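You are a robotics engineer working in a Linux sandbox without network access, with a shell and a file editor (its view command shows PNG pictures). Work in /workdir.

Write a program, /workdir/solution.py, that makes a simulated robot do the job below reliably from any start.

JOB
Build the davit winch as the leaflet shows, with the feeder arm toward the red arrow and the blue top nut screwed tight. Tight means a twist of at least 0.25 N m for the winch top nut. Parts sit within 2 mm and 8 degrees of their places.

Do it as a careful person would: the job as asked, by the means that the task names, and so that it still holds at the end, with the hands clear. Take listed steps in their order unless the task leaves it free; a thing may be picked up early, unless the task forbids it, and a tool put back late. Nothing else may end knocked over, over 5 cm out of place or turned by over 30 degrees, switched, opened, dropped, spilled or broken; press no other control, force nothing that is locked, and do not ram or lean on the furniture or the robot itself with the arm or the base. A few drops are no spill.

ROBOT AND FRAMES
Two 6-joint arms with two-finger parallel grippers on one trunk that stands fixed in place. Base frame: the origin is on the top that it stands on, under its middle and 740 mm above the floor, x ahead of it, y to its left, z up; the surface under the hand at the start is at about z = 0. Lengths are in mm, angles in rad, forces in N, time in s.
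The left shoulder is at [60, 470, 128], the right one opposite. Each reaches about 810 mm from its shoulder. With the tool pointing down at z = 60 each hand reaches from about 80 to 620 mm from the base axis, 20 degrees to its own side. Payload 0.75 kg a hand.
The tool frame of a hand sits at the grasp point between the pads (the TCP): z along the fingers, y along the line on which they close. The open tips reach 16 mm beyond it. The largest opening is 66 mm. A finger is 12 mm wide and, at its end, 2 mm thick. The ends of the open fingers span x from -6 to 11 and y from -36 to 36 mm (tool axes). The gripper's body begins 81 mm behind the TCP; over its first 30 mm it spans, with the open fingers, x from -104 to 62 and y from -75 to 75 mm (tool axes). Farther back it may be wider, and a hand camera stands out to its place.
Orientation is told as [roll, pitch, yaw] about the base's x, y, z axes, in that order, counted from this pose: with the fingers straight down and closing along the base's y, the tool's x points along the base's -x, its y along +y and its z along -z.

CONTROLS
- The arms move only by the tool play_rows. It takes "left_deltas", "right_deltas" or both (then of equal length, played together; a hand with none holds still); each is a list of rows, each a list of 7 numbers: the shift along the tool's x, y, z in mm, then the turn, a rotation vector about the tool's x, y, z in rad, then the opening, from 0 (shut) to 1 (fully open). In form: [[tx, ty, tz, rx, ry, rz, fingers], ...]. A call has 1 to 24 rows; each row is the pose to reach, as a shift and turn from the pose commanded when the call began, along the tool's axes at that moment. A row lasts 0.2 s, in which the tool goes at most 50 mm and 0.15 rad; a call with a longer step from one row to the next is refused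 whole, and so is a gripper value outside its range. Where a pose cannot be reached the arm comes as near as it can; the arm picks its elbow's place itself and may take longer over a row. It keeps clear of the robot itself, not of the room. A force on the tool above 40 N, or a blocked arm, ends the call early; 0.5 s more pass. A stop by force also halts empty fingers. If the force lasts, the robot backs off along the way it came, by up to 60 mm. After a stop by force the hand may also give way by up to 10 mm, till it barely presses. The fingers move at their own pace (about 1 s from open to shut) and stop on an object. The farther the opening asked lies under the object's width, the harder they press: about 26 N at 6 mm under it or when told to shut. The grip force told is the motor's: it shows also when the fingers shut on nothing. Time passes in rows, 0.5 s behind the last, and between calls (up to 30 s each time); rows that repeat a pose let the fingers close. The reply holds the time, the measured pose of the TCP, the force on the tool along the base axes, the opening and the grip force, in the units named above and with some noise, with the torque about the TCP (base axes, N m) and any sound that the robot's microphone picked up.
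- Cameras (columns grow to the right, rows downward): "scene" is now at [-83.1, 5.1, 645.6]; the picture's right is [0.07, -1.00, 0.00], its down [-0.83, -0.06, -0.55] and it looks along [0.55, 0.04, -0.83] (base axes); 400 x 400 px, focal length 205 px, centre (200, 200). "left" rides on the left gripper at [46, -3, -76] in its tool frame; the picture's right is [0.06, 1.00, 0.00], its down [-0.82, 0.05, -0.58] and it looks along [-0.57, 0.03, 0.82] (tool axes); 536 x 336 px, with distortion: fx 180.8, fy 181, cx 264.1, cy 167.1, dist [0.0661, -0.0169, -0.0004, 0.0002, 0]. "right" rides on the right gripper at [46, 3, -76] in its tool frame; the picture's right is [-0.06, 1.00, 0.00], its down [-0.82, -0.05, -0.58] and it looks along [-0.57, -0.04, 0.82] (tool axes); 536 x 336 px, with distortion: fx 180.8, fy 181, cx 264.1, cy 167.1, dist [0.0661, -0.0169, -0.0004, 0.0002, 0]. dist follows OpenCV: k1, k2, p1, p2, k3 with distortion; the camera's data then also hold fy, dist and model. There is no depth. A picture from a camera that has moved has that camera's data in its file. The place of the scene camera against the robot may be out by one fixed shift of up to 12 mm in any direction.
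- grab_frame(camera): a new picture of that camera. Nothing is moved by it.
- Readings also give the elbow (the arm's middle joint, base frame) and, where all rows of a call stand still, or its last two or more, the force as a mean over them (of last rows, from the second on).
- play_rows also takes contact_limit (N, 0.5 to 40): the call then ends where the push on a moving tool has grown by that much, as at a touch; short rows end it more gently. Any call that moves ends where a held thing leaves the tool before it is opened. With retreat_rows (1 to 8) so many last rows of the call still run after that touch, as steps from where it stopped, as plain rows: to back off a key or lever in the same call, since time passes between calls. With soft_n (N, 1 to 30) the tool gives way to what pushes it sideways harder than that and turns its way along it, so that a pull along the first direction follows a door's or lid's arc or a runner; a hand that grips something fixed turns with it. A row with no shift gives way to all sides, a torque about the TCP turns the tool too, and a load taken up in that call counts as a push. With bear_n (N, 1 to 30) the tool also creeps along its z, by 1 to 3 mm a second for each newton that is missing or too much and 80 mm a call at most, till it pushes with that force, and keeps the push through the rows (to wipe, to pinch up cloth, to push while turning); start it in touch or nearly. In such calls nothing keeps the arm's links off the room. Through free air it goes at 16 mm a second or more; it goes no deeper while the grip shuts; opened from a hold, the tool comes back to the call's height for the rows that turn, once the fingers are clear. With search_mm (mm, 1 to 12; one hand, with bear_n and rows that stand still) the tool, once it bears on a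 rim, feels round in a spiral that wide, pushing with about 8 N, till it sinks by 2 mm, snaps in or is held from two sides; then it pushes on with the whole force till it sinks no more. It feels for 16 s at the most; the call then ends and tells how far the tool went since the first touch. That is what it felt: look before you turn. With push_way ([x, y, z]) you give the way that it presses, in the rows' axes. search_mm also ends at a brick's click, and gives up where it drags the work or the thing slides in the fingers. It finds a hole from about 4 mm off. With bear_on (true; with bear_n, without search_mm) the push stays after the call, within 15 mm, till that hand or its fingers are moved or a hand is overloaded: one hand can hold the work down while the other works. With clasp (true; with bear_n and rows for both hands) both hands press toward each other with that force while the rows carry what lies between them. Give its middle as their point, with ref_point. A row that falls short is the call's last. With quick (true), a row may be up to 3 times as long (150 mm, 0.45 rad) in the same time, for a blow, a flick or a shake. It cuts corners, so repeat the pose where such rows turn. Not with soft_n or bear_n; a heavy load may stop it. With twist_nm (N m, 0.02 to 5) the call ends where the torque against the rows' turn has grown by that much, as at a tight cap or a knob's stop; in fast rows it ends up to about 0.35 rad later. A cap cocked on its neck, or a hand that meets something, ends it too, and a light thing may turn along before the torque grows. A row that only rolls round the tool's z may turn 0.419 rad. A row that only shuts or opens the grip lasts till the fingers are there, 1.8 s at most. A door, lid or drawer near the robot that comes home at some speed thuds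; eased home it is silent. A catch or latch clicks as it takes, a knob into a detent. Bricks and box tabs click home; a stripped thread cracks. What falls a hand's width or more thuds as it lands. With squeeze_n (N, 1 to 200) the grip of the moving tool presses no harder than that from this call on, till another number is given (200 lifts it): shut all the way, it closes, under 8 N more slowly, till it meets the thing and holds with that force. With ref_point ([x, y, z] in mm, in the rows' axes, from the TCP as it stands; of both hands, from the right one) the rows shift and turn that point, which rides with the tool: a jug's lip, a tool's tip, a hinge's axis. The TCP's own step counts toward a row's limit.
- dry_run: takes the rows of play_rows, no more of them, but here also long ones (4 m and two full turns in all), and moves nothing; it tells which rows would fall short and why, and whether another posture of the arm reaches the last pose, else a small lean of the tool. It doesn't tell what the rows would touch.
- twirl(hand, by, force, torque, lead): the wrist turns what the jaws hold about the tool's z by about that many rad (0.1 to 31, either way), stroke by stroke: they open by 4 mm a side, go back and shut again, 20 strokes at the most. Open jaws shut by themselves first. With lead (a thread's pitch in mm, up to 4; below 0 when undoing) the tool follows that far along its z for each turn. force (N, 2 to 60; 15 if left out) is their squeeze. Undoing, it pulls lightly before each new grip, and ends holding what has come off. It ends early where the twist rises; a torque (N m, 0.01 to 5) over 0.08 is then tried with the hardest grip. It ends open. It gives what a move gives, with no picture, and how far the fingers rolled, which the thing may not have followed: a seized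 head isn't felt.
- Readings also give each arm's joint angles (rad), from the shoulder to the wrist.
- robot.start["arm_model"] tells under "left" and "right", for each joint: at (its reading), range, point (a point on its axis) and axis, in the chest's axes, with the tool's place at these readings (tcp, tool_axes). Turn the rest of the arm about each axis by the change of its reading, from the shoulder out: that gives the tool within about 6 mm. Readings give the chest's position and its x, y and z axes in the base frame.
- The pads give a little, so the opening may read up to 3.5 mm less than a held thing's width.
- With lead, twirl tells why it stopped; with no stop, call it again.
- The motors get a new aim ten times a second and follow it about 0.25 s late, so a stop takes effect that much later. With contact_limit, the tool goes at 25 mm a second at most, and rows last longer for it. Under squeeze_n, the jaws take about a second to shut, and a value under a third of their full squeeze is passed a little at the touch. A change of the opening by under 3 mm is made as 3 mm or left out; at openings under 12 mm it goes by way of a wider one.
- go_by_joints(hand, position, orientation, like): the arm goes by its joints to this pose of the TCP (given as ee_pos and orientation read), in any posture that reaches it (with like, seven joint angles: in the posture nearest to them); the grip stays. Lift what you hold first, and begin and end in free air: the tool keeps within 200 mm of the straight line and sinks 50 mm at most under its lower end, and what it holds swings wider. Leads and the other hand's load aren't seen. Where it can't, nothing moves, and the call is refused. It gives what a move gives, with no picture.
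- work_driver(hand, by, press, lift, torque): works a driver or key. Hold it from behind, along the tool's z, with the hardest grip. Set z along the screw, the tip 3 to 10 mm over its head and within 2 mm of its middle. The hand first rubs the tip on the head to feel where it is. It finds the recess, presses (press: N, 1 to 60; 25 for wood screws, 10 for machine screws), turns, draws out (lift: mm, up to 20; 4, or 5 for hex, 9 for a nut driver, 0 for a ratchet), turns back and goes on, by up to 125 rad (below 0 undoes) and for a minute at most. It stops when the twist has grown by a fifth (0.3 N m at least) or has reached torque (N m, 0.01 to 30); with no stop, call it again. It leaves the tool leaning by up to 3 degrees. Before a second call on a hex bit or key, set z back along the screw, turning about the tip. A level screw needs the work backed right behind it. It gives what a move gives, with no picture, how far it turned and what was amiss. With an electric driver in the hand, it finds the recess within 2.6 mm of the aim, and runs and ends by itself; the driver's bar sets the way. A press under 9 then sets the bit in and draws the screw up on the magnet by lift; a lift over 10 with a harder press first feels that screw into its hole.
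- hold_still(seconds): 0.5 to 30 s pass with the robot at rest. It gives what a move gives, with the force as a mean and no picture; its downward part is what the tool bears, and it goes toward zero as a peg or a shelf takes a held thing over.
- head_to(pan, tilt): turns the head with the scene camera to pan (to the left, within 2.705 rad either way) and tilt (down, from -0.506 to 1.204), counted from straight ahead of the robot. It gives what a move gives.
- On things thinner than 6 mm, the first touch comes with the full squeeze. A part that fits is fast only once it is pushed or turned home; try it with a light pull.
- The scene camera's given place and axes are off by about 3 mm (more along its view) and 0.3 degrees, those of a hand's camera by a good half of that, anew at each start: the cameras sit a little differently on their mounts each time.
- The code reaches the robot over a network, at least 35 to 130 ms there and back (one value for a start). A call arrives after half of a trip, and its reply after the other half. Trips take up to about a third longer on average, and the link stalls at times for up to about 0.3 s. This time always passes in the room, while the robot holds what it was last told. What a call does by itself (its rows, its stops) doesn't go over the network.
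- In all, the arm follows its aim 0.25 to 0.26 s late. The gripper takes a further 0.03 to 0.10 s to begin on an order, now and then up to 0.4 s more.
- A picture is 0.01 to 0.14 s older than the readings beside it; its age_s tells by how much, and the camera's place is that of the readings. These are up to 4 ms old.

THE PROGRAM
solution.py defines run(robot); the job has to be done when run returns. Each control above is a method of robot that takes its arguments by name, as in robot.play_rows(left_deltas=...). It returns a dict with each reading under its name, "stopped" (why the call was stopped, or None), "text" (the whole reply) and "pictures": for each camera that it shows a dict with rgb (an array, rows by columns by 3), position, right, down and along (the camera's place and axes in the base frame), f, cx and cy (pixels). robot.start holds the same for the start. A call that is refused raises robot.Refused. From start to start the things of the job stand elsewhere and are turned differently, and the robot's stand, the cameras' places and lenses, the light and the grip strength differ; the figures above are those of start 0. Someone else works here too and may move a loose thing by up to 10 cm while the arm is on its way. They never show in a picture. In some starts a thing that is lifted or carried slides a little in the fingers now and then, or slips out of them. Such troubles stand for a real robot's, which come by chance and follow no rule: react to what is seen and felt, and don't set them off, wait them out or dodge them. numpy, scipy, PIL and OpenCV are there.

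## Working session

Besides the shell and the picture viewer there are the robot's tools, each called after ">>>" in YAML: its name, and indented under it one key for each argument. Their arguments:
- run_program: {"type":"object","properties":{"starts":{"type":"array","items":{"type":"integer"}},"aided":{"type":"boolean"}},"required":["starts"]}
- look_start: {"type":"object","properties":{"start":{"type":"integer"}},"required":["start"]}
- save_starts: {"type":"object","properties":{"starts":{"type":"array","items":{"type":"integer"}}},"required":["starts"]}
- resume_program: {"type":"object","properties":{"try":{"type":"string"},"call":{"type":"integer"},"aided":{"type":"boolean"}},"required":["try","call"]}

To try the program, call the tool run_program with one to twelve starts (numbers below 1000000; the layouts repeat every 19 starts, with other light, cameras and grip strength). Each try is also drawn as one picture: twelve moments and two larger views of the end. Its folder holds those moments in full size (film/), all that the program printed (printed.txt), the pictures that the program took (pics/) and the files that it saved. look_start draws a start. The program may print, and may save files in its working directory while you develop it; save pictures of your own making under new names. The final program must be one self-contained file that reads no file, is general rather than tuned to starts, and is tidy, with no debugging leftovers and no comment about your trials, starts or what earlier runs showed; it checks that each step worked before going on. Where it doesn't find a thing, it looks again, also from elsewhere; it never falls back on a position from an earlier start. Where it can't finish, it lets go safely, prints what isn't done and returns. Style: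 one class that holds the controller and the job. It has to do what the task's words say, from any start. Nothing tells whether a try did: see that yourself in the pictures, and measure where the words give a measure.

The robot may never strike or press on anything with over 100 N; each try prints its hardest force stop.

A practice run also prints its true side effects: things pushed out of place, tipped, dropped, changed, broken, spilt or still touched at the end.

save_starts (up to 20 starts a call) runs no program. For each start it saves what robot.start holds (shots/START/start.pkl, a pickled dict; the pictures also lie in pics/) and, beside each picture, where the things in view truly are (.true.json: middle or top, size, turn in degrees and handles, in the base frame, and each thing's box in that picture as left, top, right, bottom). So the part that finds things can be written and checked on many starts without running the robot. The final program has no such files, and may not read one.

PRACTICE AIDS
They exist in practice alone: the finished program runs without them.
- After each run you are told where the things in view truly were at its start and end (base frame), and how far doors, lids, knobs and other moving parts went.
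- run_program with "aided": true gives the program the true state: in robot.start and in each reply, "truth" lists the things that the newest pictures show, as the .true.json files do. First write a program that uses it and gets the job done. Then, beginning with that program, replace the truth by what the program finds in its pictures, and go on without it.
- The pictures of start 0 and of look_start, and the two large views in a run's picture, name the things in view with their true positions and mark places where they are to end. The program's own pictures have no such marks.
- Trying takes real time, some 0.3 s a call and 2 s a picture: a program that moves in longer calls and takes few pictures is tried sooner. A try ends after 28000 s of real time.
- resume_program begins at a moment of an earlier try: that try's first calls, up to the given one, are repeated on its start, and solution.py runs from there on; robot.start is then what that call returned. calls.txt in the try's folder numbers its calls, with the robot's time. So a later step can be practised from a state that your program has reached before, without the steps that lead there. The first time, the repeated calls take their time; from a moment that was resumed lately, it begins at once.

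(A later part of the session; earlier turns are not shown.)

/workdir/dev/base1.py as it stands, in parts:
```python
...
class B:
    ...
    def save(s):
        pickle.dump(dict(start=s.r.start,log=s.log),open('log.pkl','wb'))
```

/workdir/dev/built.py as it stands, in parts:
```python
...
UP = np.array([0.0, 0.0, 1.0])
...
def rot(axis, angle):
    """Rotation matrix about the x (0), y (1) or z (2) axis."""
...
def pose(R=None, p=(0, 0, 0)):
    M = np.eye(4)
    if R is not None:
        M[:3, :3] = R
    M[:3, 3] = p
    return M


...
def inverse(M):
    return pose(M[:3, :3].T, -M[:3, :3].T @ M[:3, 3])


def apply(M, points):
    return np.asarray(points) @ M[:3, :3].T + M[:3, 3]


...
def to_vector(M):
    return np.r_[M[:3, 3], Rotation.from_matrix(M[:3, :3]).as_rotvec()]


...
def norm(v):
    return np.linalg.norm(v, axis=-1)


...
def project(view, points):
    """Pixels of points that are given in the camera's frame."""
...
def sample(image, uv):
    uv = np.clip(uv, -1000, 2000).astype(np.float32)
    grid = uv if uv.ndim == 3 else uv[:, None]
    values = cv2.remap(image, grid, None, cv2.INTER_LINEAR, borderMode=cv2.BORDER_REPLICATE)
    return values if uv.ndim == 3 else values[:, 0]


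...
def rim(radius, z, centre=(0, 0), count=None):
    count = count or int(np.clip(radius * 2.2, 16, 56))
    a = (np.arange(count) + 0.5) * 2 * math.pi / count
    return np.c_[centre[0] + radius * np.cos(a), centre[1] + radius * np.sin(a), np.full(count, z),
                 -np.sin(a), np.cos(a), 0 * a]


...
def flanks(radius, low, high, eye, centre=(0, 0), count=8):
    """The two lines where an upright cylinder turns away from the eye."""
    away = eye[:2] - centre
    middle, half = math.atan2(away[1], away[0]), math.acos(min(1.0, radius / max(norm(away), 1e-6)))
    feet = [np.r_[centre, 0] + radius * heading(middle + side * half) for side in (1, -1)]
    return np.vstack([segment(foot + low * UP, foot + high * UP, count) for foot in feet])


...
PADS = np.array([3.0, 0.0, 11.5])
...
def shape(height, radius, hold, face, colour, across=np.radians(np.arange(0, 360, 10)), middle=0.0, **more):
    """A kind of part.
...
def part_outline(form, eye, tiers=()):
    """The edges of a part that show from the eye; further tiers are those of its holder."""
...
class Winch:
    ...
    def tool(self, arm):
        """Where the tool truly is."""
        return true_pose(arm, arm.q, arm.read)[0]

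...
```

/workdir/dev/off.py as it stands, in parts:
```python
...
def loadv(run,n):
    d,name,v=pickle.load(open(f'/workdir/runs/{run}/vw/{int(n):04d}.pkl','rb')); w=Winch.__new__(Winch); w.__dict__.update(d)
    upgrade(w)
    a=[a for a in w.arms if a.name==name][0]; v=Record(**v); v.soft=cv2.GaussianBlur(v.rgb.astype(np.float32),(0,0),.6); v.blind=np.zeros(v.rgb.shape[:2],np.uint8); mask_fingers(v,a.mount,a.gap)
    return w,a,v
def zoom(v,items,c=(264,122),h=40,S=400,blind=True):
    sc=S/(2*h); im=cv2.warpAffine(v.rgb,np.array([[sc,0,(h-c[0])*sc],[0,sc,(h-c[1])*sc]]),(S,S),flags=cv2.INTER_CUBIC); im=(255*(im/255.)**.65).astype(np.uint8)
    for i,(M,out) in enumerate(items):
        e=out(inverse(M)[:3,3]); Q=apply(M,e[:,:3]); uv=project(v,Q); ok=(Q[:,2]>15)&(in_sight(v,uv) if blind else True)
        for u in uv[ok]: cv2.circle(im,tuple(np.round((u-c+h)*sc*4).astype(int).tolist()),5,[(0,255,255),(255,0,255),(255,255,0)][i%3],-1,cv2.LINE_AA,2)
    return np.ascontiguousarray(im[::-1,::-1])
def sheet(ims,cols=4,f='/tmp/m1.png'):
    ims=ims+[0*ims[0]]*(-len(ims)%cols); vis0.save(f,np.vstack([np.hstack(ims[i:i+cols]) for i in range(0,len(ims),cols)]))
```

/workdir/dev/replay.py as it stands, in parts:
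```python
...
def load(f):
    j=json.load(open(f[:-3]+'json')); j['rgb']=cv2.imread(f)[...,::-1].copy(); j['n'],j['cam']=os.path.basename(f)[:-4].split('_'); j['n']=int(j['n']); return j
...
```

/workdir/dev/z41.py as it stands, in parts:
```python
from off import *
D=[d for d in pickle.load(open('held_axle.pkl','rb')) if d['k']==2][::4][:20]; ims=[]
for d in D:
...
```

View /tmp/m1.png

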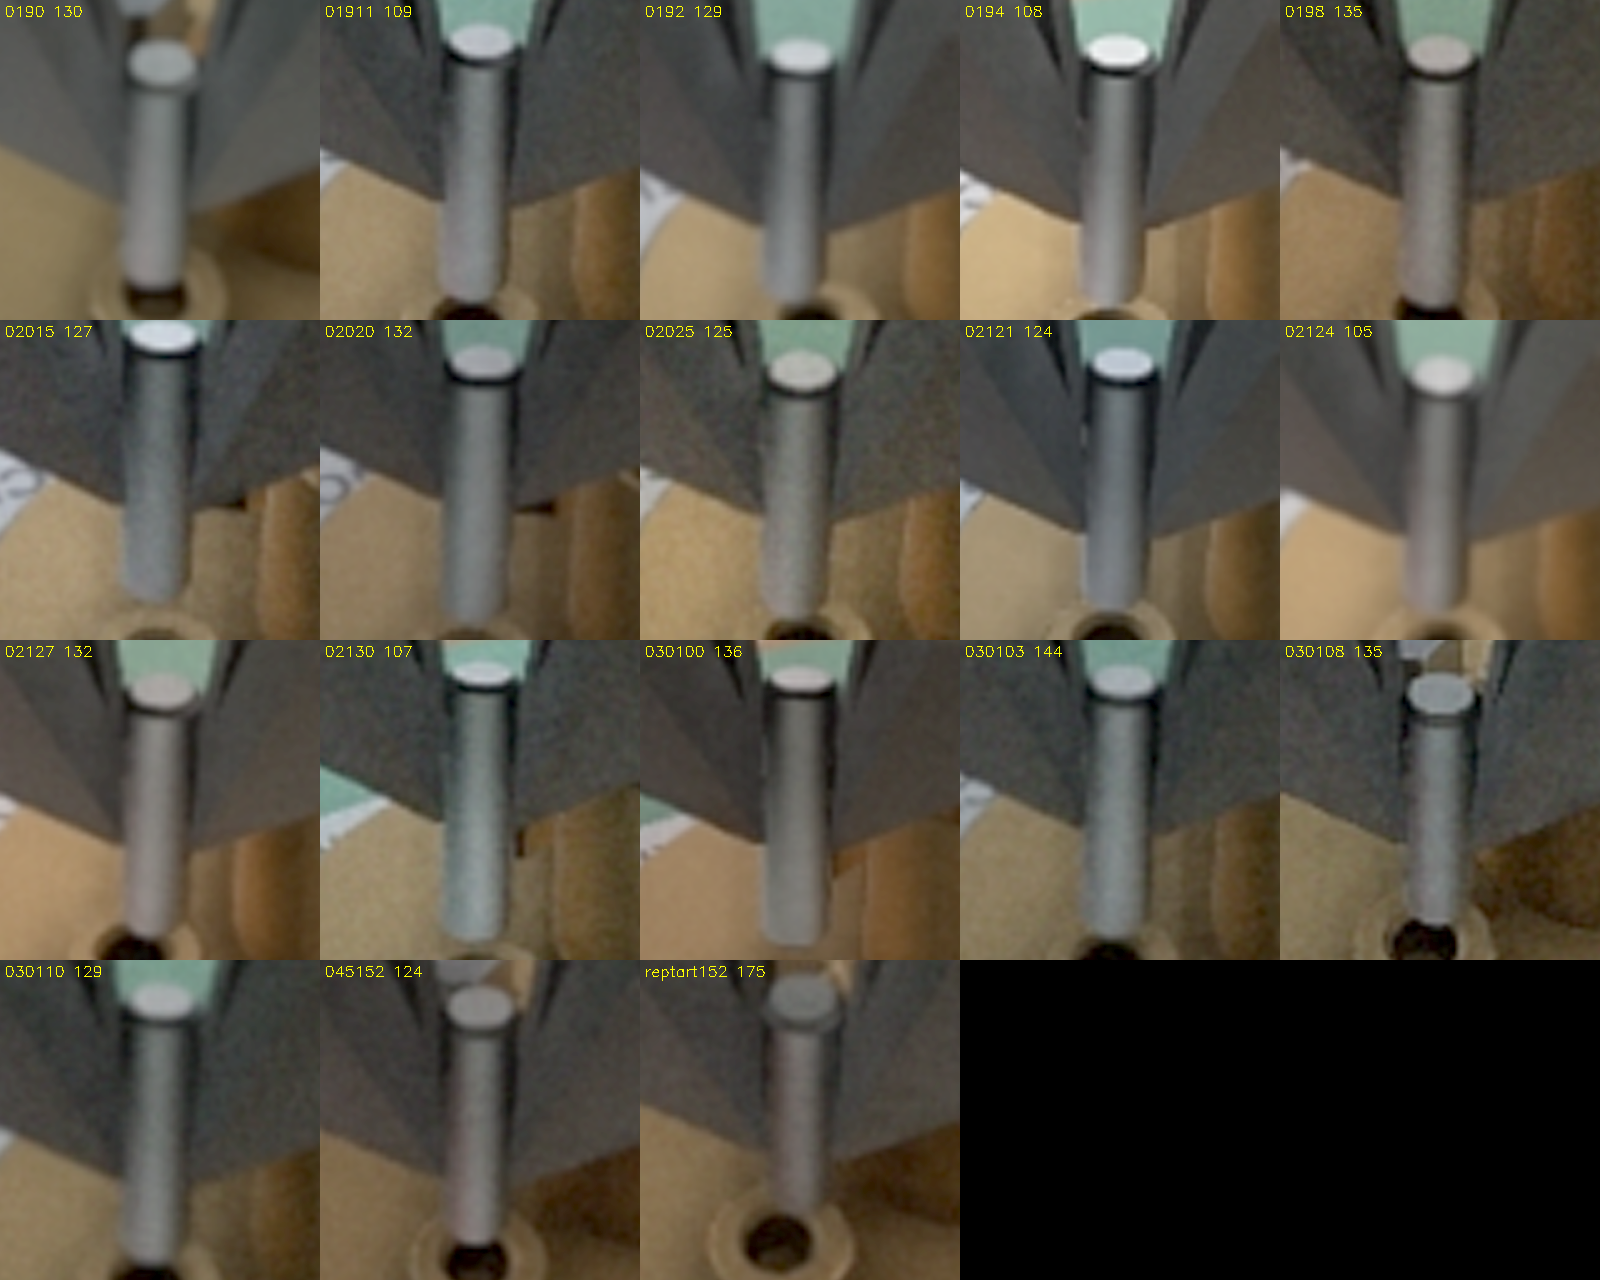

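```bash
cd /workdir/dev; cat > z42.py <<'E'
from off import *
D=pickle.load(open('held_axle.pkl','rb')); taken=None; g=-1
for d in D:
    w,a,v=loadv(d['run'],d['n'])
    if d['k']==0: taken=a.grip; g+=1
    d['taken']=taken; d['g']=g; d['level']=(w.tool(a)@a.grip)[2,3]
pickle.dump(D,open('held_axle.pkl','wb')); print(g+1,'picks')
ims=[]
for d in [d for d in D if d['k']==2][::6][:12]:
    w,a,v=loadv(d['run'],d['n']); M=inverse(a.mount)@a.grip@a.illusion; c=project(v,apply(M,np.array([[0,0,29.]])))[0]
    im=zoom(v,[(M,lambda eye:part_outline(a.held.form,eye))],c,16,400); cv2.putText(im,d['run'][:3]+d['run'][9:]+' %d'%d['n'],(4,16),0,.5,(255,255,0),1); ims.append(im)
    print(d['run'],d['n'],a.gap,to_vector(a.grip@inverse(d['taken'])),apply(inverse(d['taken']),PADS),to_vector(a.illusion))
sheet(ims,4)
E
python3 z42.py
```

```text
71 picks
019_start0 130 6.6 [ 0.43 -0.08 -0.14  0.   -0.09 -0.  ] [ 0.38 -0.98 18.59] [ 0.01 -0.03 -0.04  0.    0.   -0.  ]
019_start14 128 6.4 [-0.38 -0.01 -0.06  0.   -0.   -0.  ] [-0.08  0.16 19.45] [ 0.25 -0.68 -0.58 -0.    0.    0.  ]
019_start4 108 6.6 [-3.2  -0.28  1.89  0.    0.06  0.  ] [ 0.05  0.05 17.91] [ 0.14 -0.35 -0.25 -0.    0.   -0.  ]
020_start13 159 6.6 [-1.43 -0.01 -0.79  0.   -0.   -0.  ] [-0.06 -0.12 19.65] [-0.14  0.31  0.37 -0.   -0.    0.  ]
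020_start20 132 6.4 [ 0. -0.  0.  0.  0.  0.] [ 0.39 -0.8  21.22] [0. 0. 0. 0. 0. 0.]
020_start7 125 6.5 [ 0. -0. -0.  0.  0.  0.] [-0.45  1.08 18.81] [0. 0. 0. 0. 0. 0.]
021_start24 105 6.7 [-0.45  0.05 -0.12 -0.   -0.    0.  ] [-0.47  1.3  18.77] [ 0.11 -0.27 -0.23  0.   -0.    0.  ]
021_start28 136 6.5 [0. 0. 0. 0. 0. 0.] [-0.21  0.32 20.07] [0. 0. 0. 0. 0. 0.]
030_start100 136 6.8 [-0. -0. -0.  0.  0.  0.] [-0.08  0.75 18.91] [0. 0. 0. 0. 0. 0.]
030_start104 135 6.8 [ 0.22  0.11  0.06 -0.   -0.01  0.  ] [-0.27  0.73 18.15] [ 0.03 -0.05 -0.07 -0.   -0.   -0.  ]
030_start110 129 6.6 [ 0. -0. -0.  0.  0.  0.] [-0.33  1.04 17.87] [0. 0. 0. 0. 0. 0.]
045_start160 133 6.4 [ 0.39  0.05  0.14  0.    0.   -0.  ] [-0.05  0.3  18.37] [-0.04  0.09  0.08  0.    0.    0.  ]
```

View /tmp/m1.png

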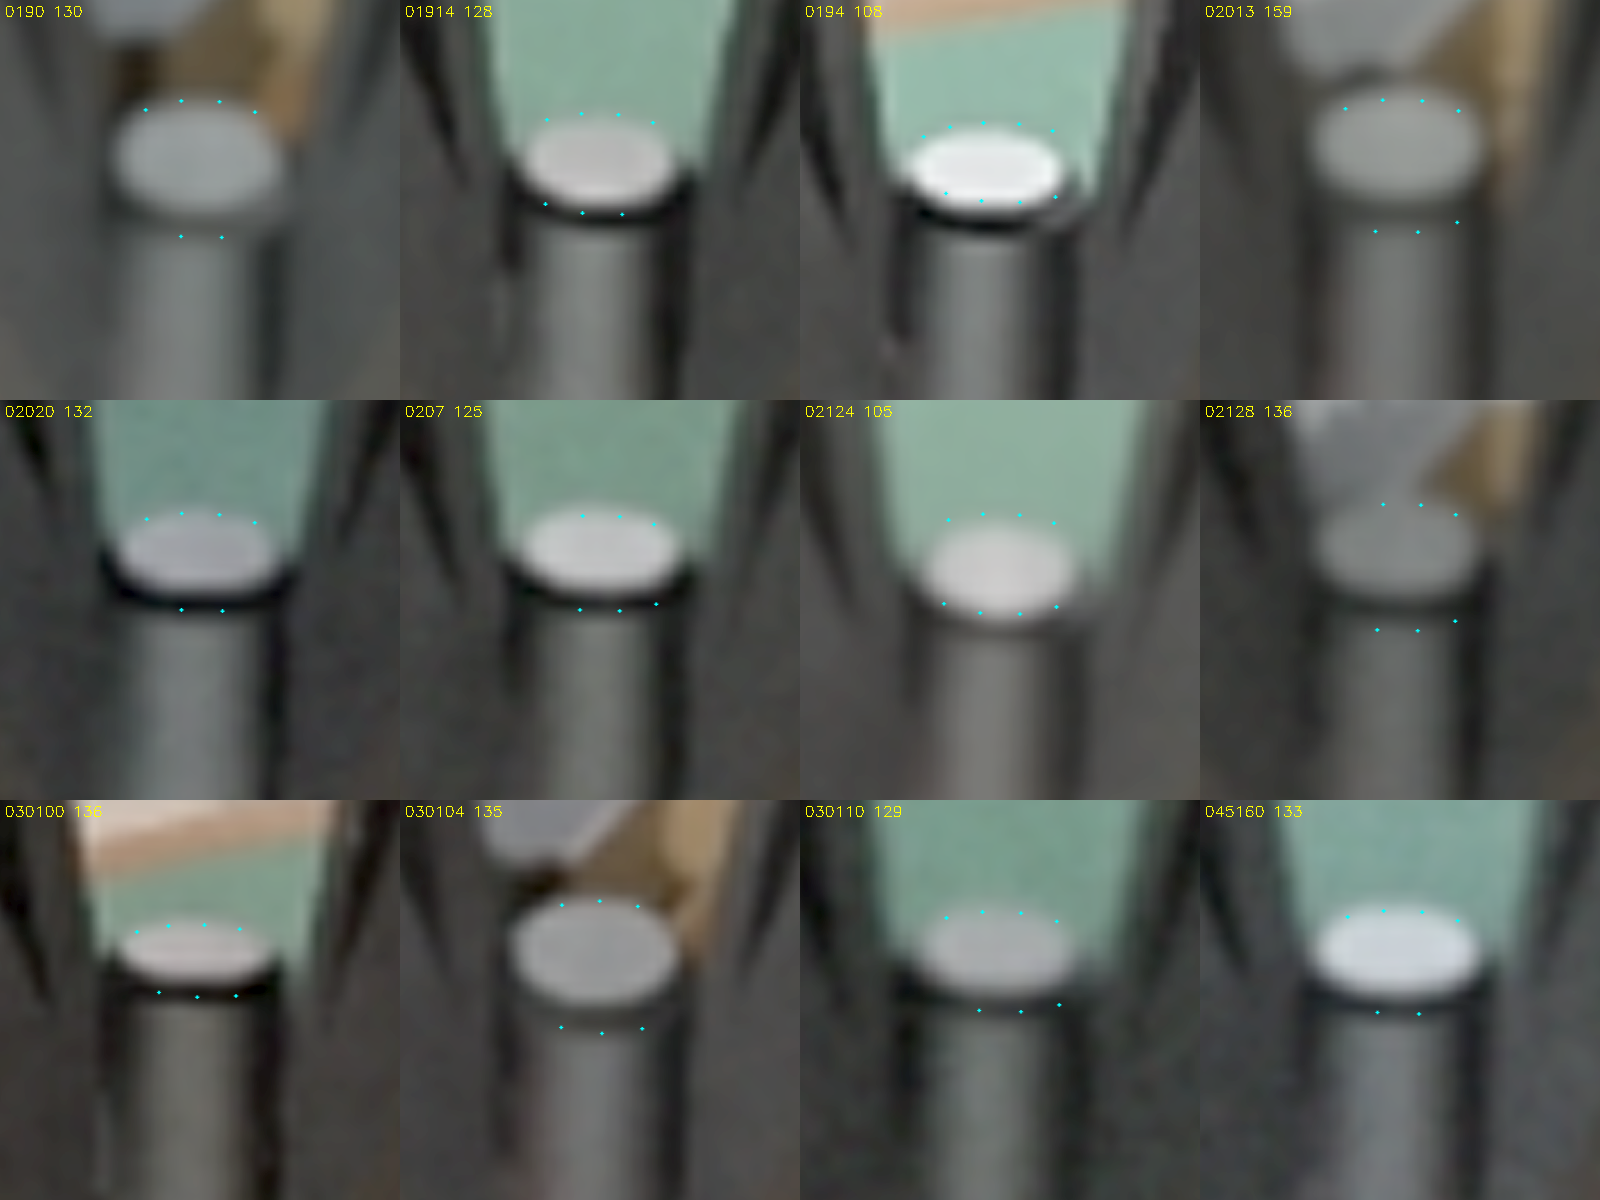

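```bash
cd /workdir/dev; cat > z43.py <<'E'
from off import *
D=[d for d in pickle.load(open('held_axle.pkl','rb')) if d['k'] in (1,2) and d['run'][:3]!='rep']
def con(v,M,e):
    P=apply(M,e[:,:3]); uv=project(v,P); al=project(v,P+.2*e[:,3:]@M[:3,:3].T)-uv; n=np.c_[-al[:,1],al[:,0]]/norm(al)[:,None]
    a,b=sample(v.soft,uv+.5*n),sample(v.soft,uv-.5*n); return norm(a-b)/((a+b).mean(1)/2+25)
rs=np.arange(2.4,4.5,.2); zs=np.arange(28.5,33.6,.25); zb=np.arange(-2.5,3.1,.25); out=[]
for d in D:
    w,a,v=loadv(d['run'],d['n']); M=inverse(a.mount)@d['taken']; eye=inverse(M)[:3,3]; u=eye[:2]/norm(eye[:2]); side=np.array([-u[1],u[0],0])
    best=(0,)
    for dy in np.arange(-.8,.81,.2):
        N=M@pose(p=dy*side)
        T=np.array([[np.sqrt(con(v,N,rim(r,z,count=24))).mean() for z in zs] for r in rs]); i,j=np.unravel_index(T.argmax(),T.shape)
        best=max(best,(T.max(),dy,rs[i],zs[j]))
    N=M@pose(p=best[1]*side)
    def arc(r,z): e=rim(r,z,count=24); return e[(e[:,:2]@u)>.5*r]
    B=np.array([np.sqrt(con(v,N,arc(4.05,z))).mean() for z in zb])
    el=math.degrees(math.atan2(eye[2],norm(eye[:2])))
    out.append((*best,B.max(),zb[B.argmax()],el,d['k']))
out=np.array(out); np.save('/tmp/o.npy',out)
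print('score dy r z | score zb elev'); print(np.percentile(out,[5,25,50,75,95],axis=0))
L=out[:,3]-out[:,5]; print('len',np.percentile(L,[0,5,25,50,75,95,100]))
for lo,hi in((0,35),(35,42),(42,50),(50,90)):
    m=(out[:,6]>=lo)&(out[:,6]<hi); print(lo,m.sum(),np.median(out[m],0),np.median(L[m]),np.std(L[m]))
E
time python3 z43.py
```

```text
score dy r z | score zb elev
[[ 0.37 -0.6   2.75 28.75  0.34 -1.31 37.89  1.  ]
 [ 0.42 -0.2   3.   30.75  0.48  0.25 43.8   1.  ]
 [ 0.55 -0.2   3.2  31.25  0.6   1.   50.19  1.5 ]
 [ 0.7  -0.    3.4  32.    0.68  1.75 51.18  2.  ]
 [ 0.79  0.4   4.05 32.75  0.74  2.75 51.76  2.  ]]
len [27.   28.5  29.75 30.25 30.75 32.   36.  ]
0 0 [nan nan nan nan nan nan nan nan] nan nan
35 8 [ 0.69 -0.4   3.2  31.12  0.44  1.   36.68  1.5 ] 30.125 0.770551750371122
42 54 [ 0.7  -0.2   3.2  31.25  0.48  1.   43.83  1.5 ] 30.125 1.2632443072098987
50 74 [ 0.44 -0.    3.1  31.25  0.66  1.   51.07  1.5 ] 30.5 0.993450061203474
numpy/_core/fromnumeric.py:3860: RuntimeWarning: Mean of empty slice.
  return _methods._mean(a, axis=axis, dtype=dtype,
numpy/_core/_methods.py:136: RuntimeWarning: invalid value encountered in divide
  ret = um.true_divide(
numpy/_core/_methods.py:144: RuntimeWarning: invalid value encountered in scalar divide
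  ret = ret.dtype.type(ret / rcount)
numpy/_core/_methods.py:222: RuntimeWarning: Degrees of freedom <= 0 for slice
  ret = _var(a, axis=axis, dtype=dtype, out=out, ddof=ddof,
numpy/_core/_methods.py:180: RuntimeWarning: invalid value encountered in divide
  arrmean = um.true_divide(arrmean, div, out=arrmean,
numpy/_core/_methods.py:214: RuntimeWarning: invalid value encountered in scalar divide
  ret = ret.dtype.type(ret / rcount)

real	0m42.091s
user	0m41.611s
sys	0m0.116s
```

```bash
cd /workdir/dev; cat > z44.py <<'E'
from off import *
def contrasts(view, poses, edges):
    """The contrast across each of the edges, for each of these poses in the camera's frame."""
    uv, ahead = [project(view, points @ poses[:, :3, :3].transpose(0, 2, 1) + poses[:, None, :3, 3])
                 for points in (edges[:, :3], edges[:, :3] + 0.2 * edges[:, 3:])]
    normals = (ahead - uv)[..., ::-1] * (-0.6, 0.6) / (norm(ahead - uv)[..., None] + 1e-9)
    a, b = sample(view.soft, uv + normals), sample(view.soft, uv - normals)
    return norm(a - b) / ((a + b).mean(-1) / 2 + 25)
def about_pads(pitch): return pose(p=PADS)@pose(rot(1,pitch))@pose(p=-PADS)
PIT=np.arange(-.6,.61,.02); SL=np.arange(-9,12.1,.4)
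def grid(a,v,taken):
    eye=(inverse(taken)@a.mount)[:3,3]; u=eye[:2]/norm(eye[:2])
    def arc(z,share,r=4.05): e=rim(r,z,count=24); return e[e[:,:2]@u>share*r]
    top=rim(3.2,31.25,count=20); foot=arc(1,.45); shaft=np.array([[*(4.05*u),z,-u[1],u[0],0] for z in np.arange(4.5,26.5,.7)])
    A=np.array([inverse(a.mount)@about_pads(p)@taken for p in PIT]); B=np.array([pose(p=s*UP) for s in SL])
    poses=(A[:,None]@B[None]).reshape(-1,4,4)
    T=np.sqrt(contrasts(v,poses,top)).mean(1); F=np.sqrt(contrasts(v,poses,foot)).mean(1); S=np.sqrt(contrasts(v,poses,shaft)).max(1)
    sh=(len(PIT),len(SL)); return T.reshape(sh),F.reshape(sh),S.reshape(sh),poses.reshape(*sh,4,4),np.vstack([top,foot])
if __name__=='__main__':
    D=pickle.load(open('held_axle.pkl','rb')); R=[]
    for d in D:
        w,a,v=loadv(d['run'],d['n']); T,F,S,poses,e=grid(a,v,d['taken']); R.append((T.astype('f2'),F.astype('f2'),S.astype('f2')))
    pickle.dump(R,open('/tmp/grids.pkl','wb'))
E
time python3 z44.py; cat > z45.py <<'E'
from z44 import *
D=pickle.load(open('held_axle.pkl','rb')); R=pickle.load(open('/tmp/grids.pkl','rb')); g=-1; line=''
for d,(T,F,S) in zip(D,R):
    if d['g']!=g: print(line); g=d['g']; line='%s%-4s%4d'%(d['run'][:3],d['run'].split('start')[1],d['n'])
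    if d['level']<46.2 and d['k']>0: line+=' _'; continue
    Q=T.astype(float)+F-.7*S; i,j=np.unravel_index(Q.argmax(),Q.shape)
    far=(abs(PIT[:,None]-PIT[i])>.07)|(abs(SL[None]-SL[j])>1.7)
    line+=' |%3.0f %4.1f %.2f/%.2f'%(PIT[i]*100,SL[j],Q.max(),Q.max()-Q[far].max())
print(line)
E
python3 z45.py | sed 's/0\.\([0-9][0-9]\)/.\1/g' | cut -c1-175
```

```text
0190    126 | 28 -3.4 1.04/.01 | -6  0.2 1.10/.24 | -2 -0.2 1.35/.29 | -4  0.2 1.30/.28 _ _ _
0190    154 | -2 -0.2 .93/.05 | -6 -1.8 .95/.03 | -4 -1.8 .91/.01 |-22 -6.6 .98/.00 _ _
0191    117 | -2  1.0 1.06/.10 | -4  1.0 1.08/.09 | -2  1.0 1.23/.24 | -4  1.0 1.31/.22 | -4  1.0 1.31/.21 _ _ _ _ _
0191    203 | -2  1.0 1.17/.10 |-20 -5.8 1.17/.04 |-16 -4.2 1.06/.02 |  0  0.6 1.22/.02 _ _ _
01911   105 |  0  1.0 1.09/.13 | -2  1.0 1.01/.12 |  0  1.0 1.34/.25 |  0  1.0 1.40/.21 |  0  1.0 1.48/.19 _ _
01911   143 | -4  0.2 1.09/.14 |  2  0.2 1.10/.07 |-18 -5.4 1.06/.00 |-20 -5.4 .98/.08 _ _
01914   124 | -4 -0.2 1.16/.11 | -4 -0.2 1.07/.20 | 40 -3.0 1.20/.04 | -2 -0.2 1.45/.28 | -4 -0.2 1.37/.13 _ _ _
01914   159 | -4  0.2 1.06/.04 |-18 -5.0 1.15/.02 |-18 -4.6 1.07/.03 | -2  0.2 1.16/.02 _ _
0192    125 | -2  1.4 1.08/.13 | -6  1.8 1.00/.09 |  2  1.0 1.13/.11 |  0  1.4 1.22/.17 |  4  1.0 1.17/.07 _ _ _
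0192    156 | -2  0.6 1.05/.08 |-16 -4.2 1.06/.01 |  2  0.6 1.07/.01 |  2  0.6 1.23/.10 |  2  0.6 1.21/.10 _ _
0193    124 | -2  0.2 1.07/.01 | -4  0.2 .97/.13 | 60 -1.4 1.12/.03 | 18 -1.4 1.53/.08 _ _ _
0193    152 | -2 -0.2 1.23/.25 |  0 -0.6 1.06/.04 |  2 -0.6 1.03/.04 |  0 -0.2 .99/.06 _ _
0194    104 |  4  0.2 1.14/.12 | -2  0.6 1.11/.14 | 46 -2.6 1.51/.08 |  2  0.2 1.42/.22 _ _ _
0194    133 | -6  2.2 1.04/.17 |  0  1.8 .94/.06 |  6  1.0 .95/.15 |  0  1.8 .97/.09 _ _ _ _
0195    114 | -2  0.6 1.13/.25 | -4  0.6 1.02/.12 | 44 -2.2 1.34/.09 |  0  0.2 1.33/.21 _ _ _
0195    143 |  2 -0.2 .91/.15 |-18 -7.0 1.08/.03 |  2 -1.0 1.36/.20 |  2 -0.6 1.18/.09 |  0 -1.0 1.19/.14 _ _
0198    131 | -4 -0.2 1.07/.04 | -4 -0.2 .98/.03 |  0 -0.2 1.33/.18 |  0 -0.2 1.37/.09 _ _ _
0198    160 | -2  0.6 1.00/.06 |  2  0.6 1.18/.17 |-22 -5.8 1.00/.01 _ _ _
02013   155 | -2  3.0 1.14/.15 |  0  2.6 .87/.16 |  2  2.6 1.27/.27 |  2  2.6 1.30/.25 |  0  3.0 1.14/.19 _ _
02013   191 |  0 -0.2 1.23/.22 |  2 -0.2 1.12/.07 |  4 -0.2 1.12/.09 |  4 -0.2 1.30/.12 |  2 -0.2 1.23/.15 _ _
02015   123 | 14  0.6 .96/.05 | -2  1.8 1.06/.11 | 40 -1.4 1.13/.04 |  4  1.4 1.52/.15 _ _
02015   149 | -2  1.0 1.05/.12 |-14 -3.4 1.09/.03 | -4 -0.2 .84/.01 |  0  0.6 1.10/.08 _ _
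02016   132 | -2 -2.6 1.03/.05 |  0 -2.6 .87/.10 |  4 -3.0 1.08/.14 |  2 -3.0 1.18/.17 |  2 -2.6 1.14/.09 _ _
02016   160 | -6  1.0 1.03/.18 |  2  1.0 .95/.07 |  6  0.6 .83/.01 |  2  1.0 1.08/.08 _ _ _
02020   128 |  0 -0.2 1.08/.02 |  0 -0.2 1.05/.10 | 50 -3.0 1.35/.09 |  0 -0.2 1.32/.23 _ _ _
02020   158 |  0 -1.0 1.16/.17 |  2 -1.0 1.18/.08 |-18 -7.8 1.07/.06 |  2 -1.4 1.07/.03 _ _ _
02022   122 | 42 -2.2 1.14/.05 |  2 -0.6 1.00/.13 |  6 -1.0 1.05/.02 |  2 -0.6 1.46/.10 _ _
02022   148 | -2  0.6 1.13/.18 |  2  0.6 1.09/.00 |-18 -5.4 1.04/.03 |-18 -5.4 1.07/.05 _ _
02025   121 | 36 -2.6 1.30/.12 | -8  0.6 1.02/.00 | -4  0.2 1.18/.22 | -4  0.2 1.28/.25 _ _ _
02025   149 | -6  0.2 1.06/.09 |-20 -5.4 1.01/.02 |  0  1.0 .89/.09 |  4  0.6 1.15/.11 |  2  0.6 1.32/.14 _ _
0207    121 |  0 -0.2 1.22/.26 |  0 -0.2 1.05/.08 | 50 -2.6 1.35/.12 |  4 -0.2 1.41/.25 _ _ _
0207    149 | -4  1.4 1.10/.11 | -2  1.0 1.09/.17 | -2  1.4 .90/.00 |-18 -3.0 1.13/.00 _ _
02121   120 | -2  0.6 1.18/.22 | -2  0.6 1.13/.14 | 54 -2.2 1.45/.02 |  0  0.2 1.58/.32 |  0  0.2 1.61/.09 _ _
02121   148 | -2  0.2 1.19/.27 |  0  0.2 1.25/.13 |  0 -0.2 1.17/.06 |  0 -0.2 1.41/.13 _ _ _
02123   137 | 56 -4.2 1.11/.06 | 58 -4.2 .88/.04 | -4 -0.2 .97/.09 | -4 -0.6 1.06/.10 _ _ _
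02123   165 | -4  1.4 .99/.17 |  0  1.0 1.06/.06 |  2  1.0 1.01/.03 _ _ _
02124   101 | 56 -3.4 1.06/.08 | -8 -0.2 .90/.05 | 38 -3.0 .99/.04 | -4 -0.6 1.31/.25 |  2 -0.6 1.18/.04 _ _ _
02124   132 | -6 -1.4 .86/.09 |  2 -1.0 .96/.03 |  8 -1.4 .84/.00 | 12 -1.8 .79/.02 |  4 -1.4 .95/.04 _ _ _
02126   111 |  0 -1.0 .83/.01 |  2 -1.0 .89/.06 |  6 -1.4 1.19/.17 |  4 -1.4 1.28/.16 |  2 -1.0 1.15/.21 _ _ _
02126   148 | -2 -0.2 .95/.17 |  2 -0.2 1.05/.12 |-14 -5.0 .95/.01 |  2 -0.2 1.11/.04 |-16 -5.0 .94/.00 _ _
02127   128 | 56 -4.6 .97/.07 | -2 -1.8 .90/.08 |  0 -1.8 1.20/.12 _ _ _ _
02127   163 | -2  0.6 .83/.04 |  0  0.2 .99/.03 |-18 -3.8 .90/.02 |-18 -4.2 .97/.03 _ _ _
02128   132 | -2  0.6 .93/.14 |  0  0.6 .92/.15 |  2  0.2 1.09/.22 |  2  0.6 1.27/.27 |  0  0.6 1.22/.27 _ _
02128   160 | -4  0.2 .77/.12 |  2  0.2 .92/.05 |-18 -5.0 .78/.02 |  2  0.6 .91/.08 _ _
02130   103 | 38 -1.4 1.00/.07 |  0  0.6 1.31/.18 | 60 -0.6 1.10/.02 |  2  0.2 1.26/.17 _ _ _
02130   131 | -2  0.6 .96/.18 |-20 -5.8 1.10/.02 |-20 -6.2 .91/.05 |-20 -5.8 1.15/.04 _ _
02144   121 | 54 -1.4 1.05/.02 | -2  1.0 1.10/.19 |  0  1.0 1.20/.06 |  0  1.0 1.56/.17 _ _
02144   147 | -2  0.6 .93/.20 |  0  0.2 1.09/.05 |-16 -5.4 .91/.04 |  2  0.6 1.26/.12 |  2  0.6 1.18/.06 _ _ _
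030100  132 | 40 -1.8 .98/.05 | -2 -0.2 1.05/.16 | 40 -1.8 1.13/.06 |  2 -0.2 1.40/.22 |  2 -0.2 1.56/.19 _ _
030100  160 | -4  1.0 .83/.11 |  2  1.0 .96/.02 |-22 -4.6 .85/.01 |  2  1.0 .98/.01 |  2  1.0 .96/.05 _ _
030102  117 | 54 -2.6 .94/.03 | -2  0.2 .96/.06 |  2 -0.2 1.07/.04 |  2 -0.2 1.26/.17 _ _ _
030102  151 | -4 -0.2 .91/.19 |-16 -4.6 .92/.01 | -2 -0.2 .90/.01 |  0 -0.2 1.20/.12 _ _ _ _
030103  140 |  0  0.6 .99/.10 |  0  0.2 1.04/.13 |  4  0.2 1.25/.16 |  2  0.2 1.35/.23 _ _ _
030103  168 |  0  0.2 .91/.14 |  2 -0.2 1.10/.02 |-20 -5.8 .97/.00 |  2 -0.2 1.22/.14 |  2 -0.2 1.07/.05 _ _
030104  131 | -2  1.0 1.03/.26 |  0 -0.2 1.06/.18 |  2 -0.2 1.40/.32 |  0  0.2 1.35/.31 _ _
030104  157 | -4 -0.2 .89/.20 |-16 -5.0 .93/.03 |-16 -5.4 .99/.05 |  2 -0.2 1.09/.08 |  0 -0.2 1.06/.01 _ _
030108  131 | -2  0.6 .98/.07 | -2  0.6 1.25/.20 |  0  0.6 1.41/.34 |  0  0.6 1.60/.35 _ _ _
030108  159 |  0  0.2 1.05/.22 |-18 -5.8 1.06/.05 |-16 -5.4 1.05/.04 |  2  0.2 1.23/.07 |  0 -0.2 1.17/.05 _ _ _
030109  124 | 48 -2.2 1.00/.01 |  0  1.8 1.00/.16 |  2  1.4 1.07/.18 |  2  1.8 1.30/.27 _ _
030109  150 | -2  1.0 .94/.12 |  0  0.6 1.08/.04 |  2  0.6 .93/.00 |  2  0.6 1.17/.05 |  2  1.0 1.00/.00 _ _ _
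030110  125 | 48 -2.6 .81/.01 | -2 -0.2 .90/.14 |  2 -0.2 1.14/.11 |  2 -0.2 1.21/.13 _ _ _
030110  153 | -2  0.6 .84/.06 |-18 -5.4 1.09/.05 |-18 -5.4 1.06/.03 |  2  0.2 1.11/.05 |  0  0.2 1.03/.00 _ _
030111  127 | -4  3.4 1.06/.08 | -4  3.4 1.19/.17 | -4  3.4 1.30/.16 |  0  3.0 1.61/.37 _ _
030111  159 | -8  0.6 .92/.12 |  0  1.4 1.02/.08 |  0  0.6 .99/.09 |  0  0.6 1.05/.02 |  0  1.0 .93/.03 _ _
045152  120 | 60 -3.4 .94/.02 |  0  0.6 1.08/.14 |  2  0.6 1.30/.22 |  2  0.6 1.32/.25 |  0  1.0 1.31/.18 _ _
045152  148 | -6 -0.6 .79/.04 |-16 -4.6 1.05/.04 |-18 -5.4 1.04/.05 |-16 -4.6 1.04/.06 _ _
045160  129 |  0 -0.6 1.01/.15 |  0 -0.6 1.02/.08 | 50 -3.8 1.10/.05 |  4 -1.0 1.45/.23 |  2 -1.0 1.41/.17 _ _
045160  157 | -2  0.6 .88/.17 |  2  0.6 1.04/.08 |  2  0.6 .96/.06 |  2  0.6 1.22/.16 |  2  0.6 1.12/.11 _ _ _
rep152  171 |-14  4.6 .71/.00 |-12  4.2 .85/.02 |-10  3.8 .91/.21 _ _ _ _
rep160  145 | -4  1.4 1.02/.15 | 54 -2.2 1.13/.08 |  0  1.0 1.23/.21 |  0  1.0 1.14/.16 |  0  1.4 1.39/.03 _ _
rep160  176 |  0 -0.2 .85/.11 |  2 -0.2 1.05/.04 |  4 -0.6 1.02/.08 |  2 -0.2 1.03/.10 _ _ _ _ | 44  1.4 1.22/.05 | 20 -1.8 1.08/.02 | 20 -1.8 1.25/.02 | 20 -1.8 1.21/.04 _ _ 
real	0m19.839s
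user	0m18.555s
sys	0m1.988s
```

```bash
cd /workdir/dev; cat > z46.py <<'E'
from z44 import *
D=pickle.load(open('held_axle.pkl','rb')); R=pickle.load(open('/tmp/grids.pkl','rb')); ims=[]
bad=[]
for d,(T,F,S) in zip(D,R):
    if d['level']<46.2 and d['k']>0: continue
    Q=T.astype(float)+F-.7*S; i,j=np.unravel_index(Q.argmax(),Q.shape)
    if abs(PIT[i])>.09: bad.append((d,i,j))
print(len(bad))
for d,i,j in bad[::6][:10]+bad[-8:-5]+bad[-3:-1]:
    w,a,v=loadv(d['run'],d['n']); T,F,S,poses,e=grid(a,v,d['taken']); M=inverse(a.mount)@d['taken']; c=project(v,apply(M,np.array([[0,0,15.]])))[0]
    im=zoom(v,[(poses[i,j],lambda eye:e)],c,36,320,False); cv2.putText(im,d['run'][:3]+d['run'].split('start')[1]+' %d k%d %.2f'%(d['n'],d['k'],PIT[i]),(4,16),0,.5,(255,255,0),1); ims.append(im)
sheet(ims,5)
E
python3 z46.py
```

```text
74
```

View /tmp/m1.png

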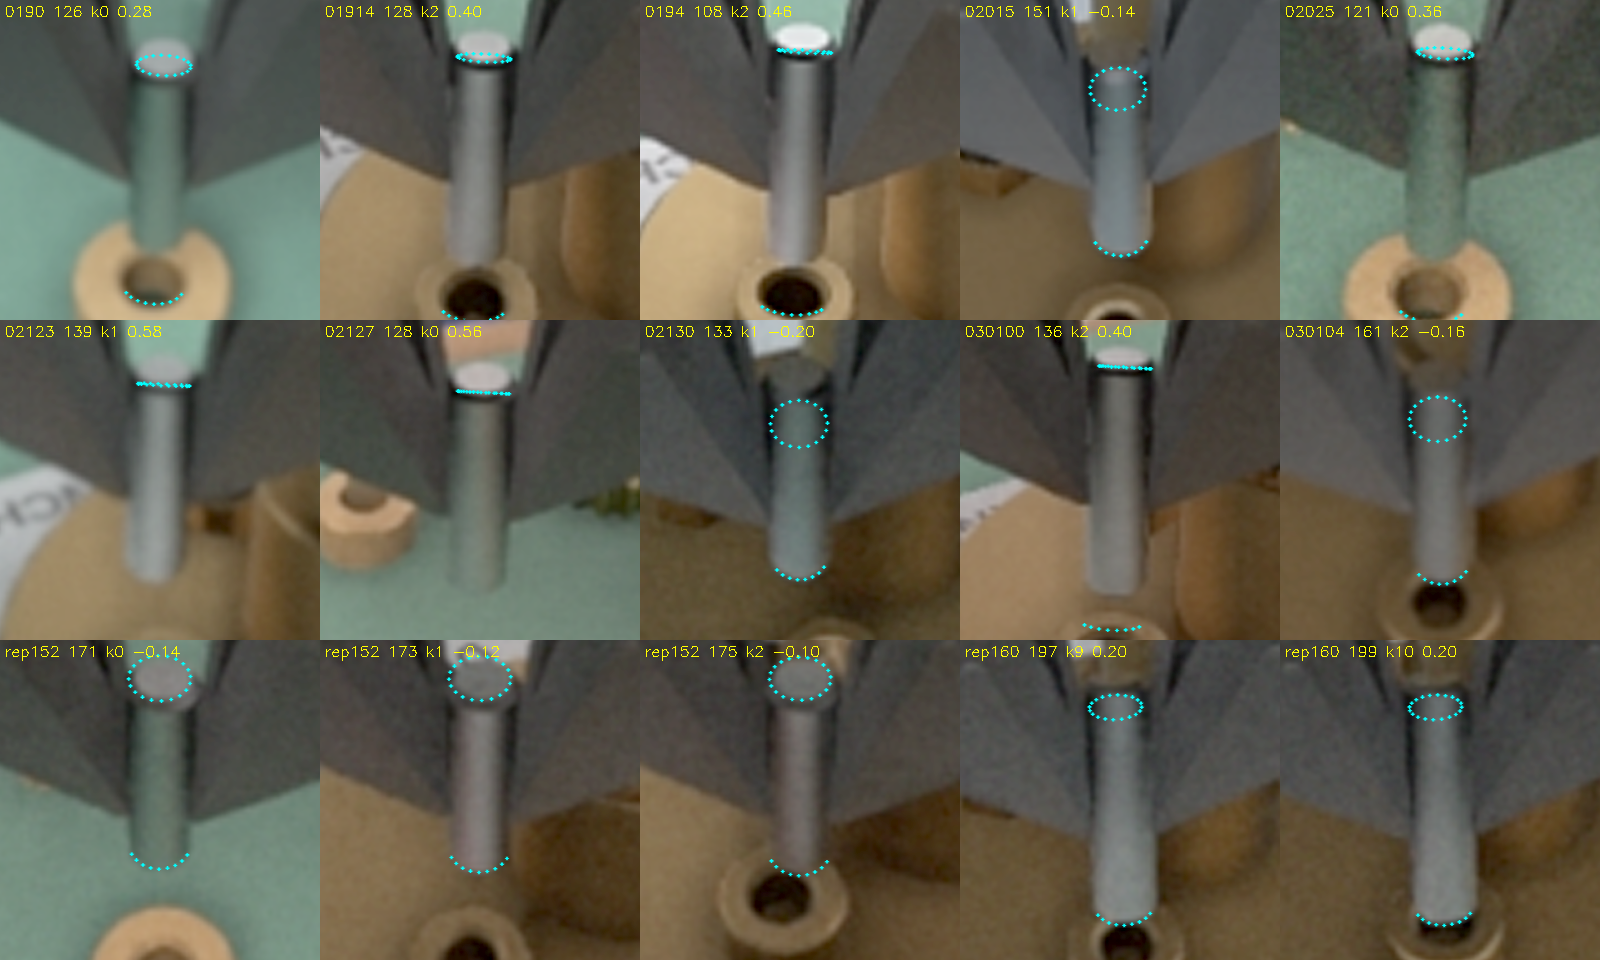

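```bash
cd /workdir/dev; cat > z44.py <<'E'
from off import *
def steps_across(view, poses, edges):
    """The change of colour across each of the edges, for each of these poses in the camera's frame."""
    uv, ahead = [project(view, points @ poses[:, :3, :3].transpose(0, 2, 1) + poses[:, None, :3, 3])
                 for points in (edges[:, :3], edges[:, :3] + 0.2 * edges[:, 3:])]
    normals = (ahead - uv)[..., ::-1] * (-0.6, 0.6) / (norm(ahead - uv)[..., None] + 1e-9)
    a, b = sample(view.soft, uv + normals), sample(view.soft, uv - normals)
    return (a - b) / ((a + b).mean(-1, keepdims=True) / 2 + 25)
def about_pads(pitch): return pose(p=PADS)@pose(rot(1,pitch))@pose(p=-PADS)
PIT=np.arange(-.5,.51,.02); SL=np.arange(-9,12.1,.3)
NAMES='near far band foot shaft face flank footsign shaft2'.split()
def ssq(x): return np.sign(x)*np.sqrt(abs(x))
def grid(a,v,taken):
    eye=(inverse(taken)@a.mount)[:3,3]; u=eye[:2]/norm(eye[:2])
    def arc(r,z,share,way=1): e=rim(r,z,count=32); return e[way*e[:,:2]@u>share*r]
    A=np.array([inverse(a.mount)@about_pads(p)@taken for p in PIT]); B=np.array([pose(p=s*UP) for s in SL])
    poses=(A[:,None]@B[None]).reshape(-1,4,4); st=lambda e: steps_across(v,poses,e)
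    near,far,band,foot=arc(3.2,31.25,.5),arc(3.2,31.25,.6,-1),arc(4.05,29.9,.75),arc(4.05,1,.45)
    zs=np.arange(3.5,27,.7); s=arc(4.05,0,.8); shaft=np.vstack([s+(0,0,z,0,0,0) for z in zs])
    face=np.array([[*(r*u),31.25,-u[1],u[0],0] for r in (-1,0,1)])
    S=norm(st(shaft).reshape(len(poses),len(zs),-1,3).mean(2))
    f=[ssq(-st(near).mean((1,2))),np.sqrt(norm(st(far))).mean(1),ssq(st(band).mean((1,2))),np.sqrt(norm(st(foot))).mean(1),np.sqrt(S.max(1)),np.sqrt(norm(st(face)).mean(1)),
       np.sqrt(norm(st(flanks(4.05,1.5,9,eye,count=5)))).mean(1),np.sqrt(norm(st(foot).mean(1))),np.sqrt(norm((st(shaft).reshape(len(poses),len(zs),-1,3).mean(2))[:,:14].sum(1)))]
    sh=(len(PIT),len(SL)); return np.stack(f,-1).reshape(*sh,-1),poses.reshape(*sh,4,4),np.vstack([near,far,band,foot])
if __name__=='__main__':
    D=pickle.load(open('held_axle.pkl','rb')); R=[]
    for d in D:
        if d['level']<46.2 and d['k']>0: R.append(None); continue
        w,a,v=loadv(d['run'],d['n']); f,poses,e=grid(a,v,d['taken']); R.append(f.astype('f2'))
    pickle.dump(R,open('/tmp/grids.pkl','wb'))
E
time python3 z44.py; cat > z45.py <<'E'
from z44 import *
D=pickle.load(open('held_axle.pkl','rb')); R=pickle.load(open('/tmp/grids.pkl','rb'))
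use=[(d,f.astype('f4')) for d,f in zip(D,R) if f is not None and d['run'][:3]!='rep']
# truth: the best slide near pitch 0, from all views of a pick
W=np.array([.3,.2,.5,1,-.7,0,0,0,0]); i0=np.argmin(abs(PIT))
tr={}
for g in {d['g'] for d,f in use}:
    Q=sum(f[i0-2:i0+3]@W for d,f in use if d['g']==g); Q[:,abs(SL)>4]=-9; i,j=np.unravel_index(Q.argmax(),Q.shape); tr[g]=(PIT[i0-2+i],SL[j])
print(np.percentile([f[i0,np.argmin(abs(SL-tr[d['g']][1]))] for d,f in use],[5,25,50,75,95],axis=0))
ok=np.array([(abs(PIT[:,None]-tr[d['g']][0])<.075)&(abs(SL[None]-tr[d['g']][1])<1.3) for d,f in use]).reshape(len(use),-1); X=np.array([f for d,f in use]).reshape(len(use),ok.shape[1],-1)
def ev(W):
    Q=X@W.astype('f4'); m=np.where(ok,Q,-9).max(1)-np.where(ok,-9,Q).max(1); return (m<0).sum(),len(m),np.percentile(m,[0,2,5,25,50]).round(2)
print(ev(W))
from scipy.optimize import minimize
from scipy.special import logsumexp
def train(mask):
    def loss(w):
        w=w*mask; Q=X@w.astype('f4'); a=logsumexp(Q,1); b=logsumexp(np.where(ok,Q,-1e4),1)
        p=np.exp(Q-a[:,None])-np.where(ok,np.exp(np.minimum(Q-b[:,None],0)),0); return float((a-b).sum()+.01*w@w),(np.einsum('ij,ijk->k',p,X)+.02*w)*mask
    r=minimize(loss,W*15,jac=True,method='L-BFGS-B',options=dict(maxiter=40)); w=r.x*mask; print(round(r.fun,1),dict(zip(NAMES,w.round(1).tolist())),ev(w/15))
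for m in ([1]*9,[1,1,1,1,1,0,0,0,0],[1,1,1,1,1,0,1,0,0],[1,1,1,1,1,1,1,0,0],[1,1,1,0,1,0,1,1,0]): train(np.array(m))
E
time python3 z45.py
```

```text
[[ 0.12  0.24 -0.29  0.33  0.22  0.12  0.31  0.29  0.29]
 [ 0.32  0.36 -0.14  0.47  0.24  0.16  0.41  0.45  0.42]
 [ 0.49  0.45  0.23  0.6   0.27  0.19  0.48  0.6   0.56]
 [ 0.7   0.54  0.32  0.7   0.28  0.24  0.56  0.71  0.66]
 [ 0.83  0.68  0.47  0.81  0.33  0.34  0.65  0.82  0.8 ]]
(np.int64(91), 297, array([-0.37, -0.24, -0.16, -0.02,  0.1 ]))
153.7 {'near': 8.8, 'far': 10.3, 'band': 5.0, 'foot': 19.7, 'shaft': -21.4, 'face': -9.5, 'flank': 16.6, 'footsign': 6.8, 'shaft2': -4.9} (np.int64(42), 297, array([-0.39, -0.16, -0.12,  0.06,  0.21]))
202.9 {'near': 8.4, 'far': 5.2, 'band': 5.5, 'foot': 21.9, 'shaft': -27.3, 'face': 0.0, 'flank': 0.0, 'footsign': 0.0, 'shaft2': 0.0} (np.int64(73), 297, array([-0.56, -0.2 , -0.14,  0.  ,  0.16]))
181.0 {'near': 9.3, 'far': 7.5, 'band': 6.0, 'foot': 20.1, 'shaft': -26.1, 'face': 0.0, 'flank': 18.3, 'footsign': 0.0, 'shaft2': 0.0} (np.int64(56), 297, array([-0.45, -0.19, -0.12,  0.04,  0.17]))
159.7 {'near': 8.5, 'far': 9.9, 'band': 6.6, 'foot': 23.8, 'shaft': -24.4, 'face': -8.3, 'flank': 14.5, 'footsign': 0.0, 'shaft2': 0.0} (np.int64(44), 297, array([-0.32, -0.17, -0.12,  0.06,  0.2 ]))
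188.2 {'near': 9.6, 'far': 7.5, 'band': 5.8, 'foot': 0.0, 'shaft': -26.4, 'face': 0.0, 'flank': 18.8, 'footsign': 19.0, 'shaft2': 0.0} (np.int64(58), 297, array([-0.43, -0.19, -0.12,  0.03,  0.16]))
real	1m48.404s
user	1m45.029s
sys	0m5.677s

real	0m10.700s
user	0m10.817s
sys	0m3.168s
```

```bash
cd /workdir/dev; cat >> z45.py <<'E'
pickle.dump(tr,open('/tmp/tr.pkl','wb'))
E
sed -i 's/^for m in (.*/pass/' z45.py; python3 z45.py >/dev/null; cat > z47.py <<'E'
from z44 import *
D=pickle.load(open('held_axle.pkl','rb')); tr=pickle.load(open('/tmp/tr.pkl','rb')); cols=[]
for d in D:
    if d['k']!=2 or d['g'] not in tr: continue
    w,a,v=loadv(d['run'],d['n']); p,s=tr[d['g']]; M=inverse(a.mount)@about_pads(p)@d['taken']@pose(p=s*UP)
    eye=inverse(M)[:3,3]; u=np.r_[eye[:2]/norm(eye[:2]),0]; t=np.cross(UP,u)
    z=np.arange(42,-8,-.125); an=np.linspace(-1,1,22)
    P=4.05*(np.cos(an)[None,:,None]*u+np.sin(an)[None,:,None]*t)+z[:,None,None]*UP
    im=sample(v.soft,project(v,apply(M,P))); im=(255*(im/255)**.65).astype(np.uint8); im[:,:2]=0
    for zz in (30,1): im[np.argmin(abs(z-zz)),:5]=(255,0,0)
    cols.append(im)
h=len(cols)//2; im=np.vstack([np.hstack(cols[0:2*h:2]),np.hstack(cols[1:2*h:2])]); vis0.save('/tmp/m1.png',cv2.resize(im,None,fx=2,fy=1.4))
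E
python3 z47.py
```

```text
(no output)
```

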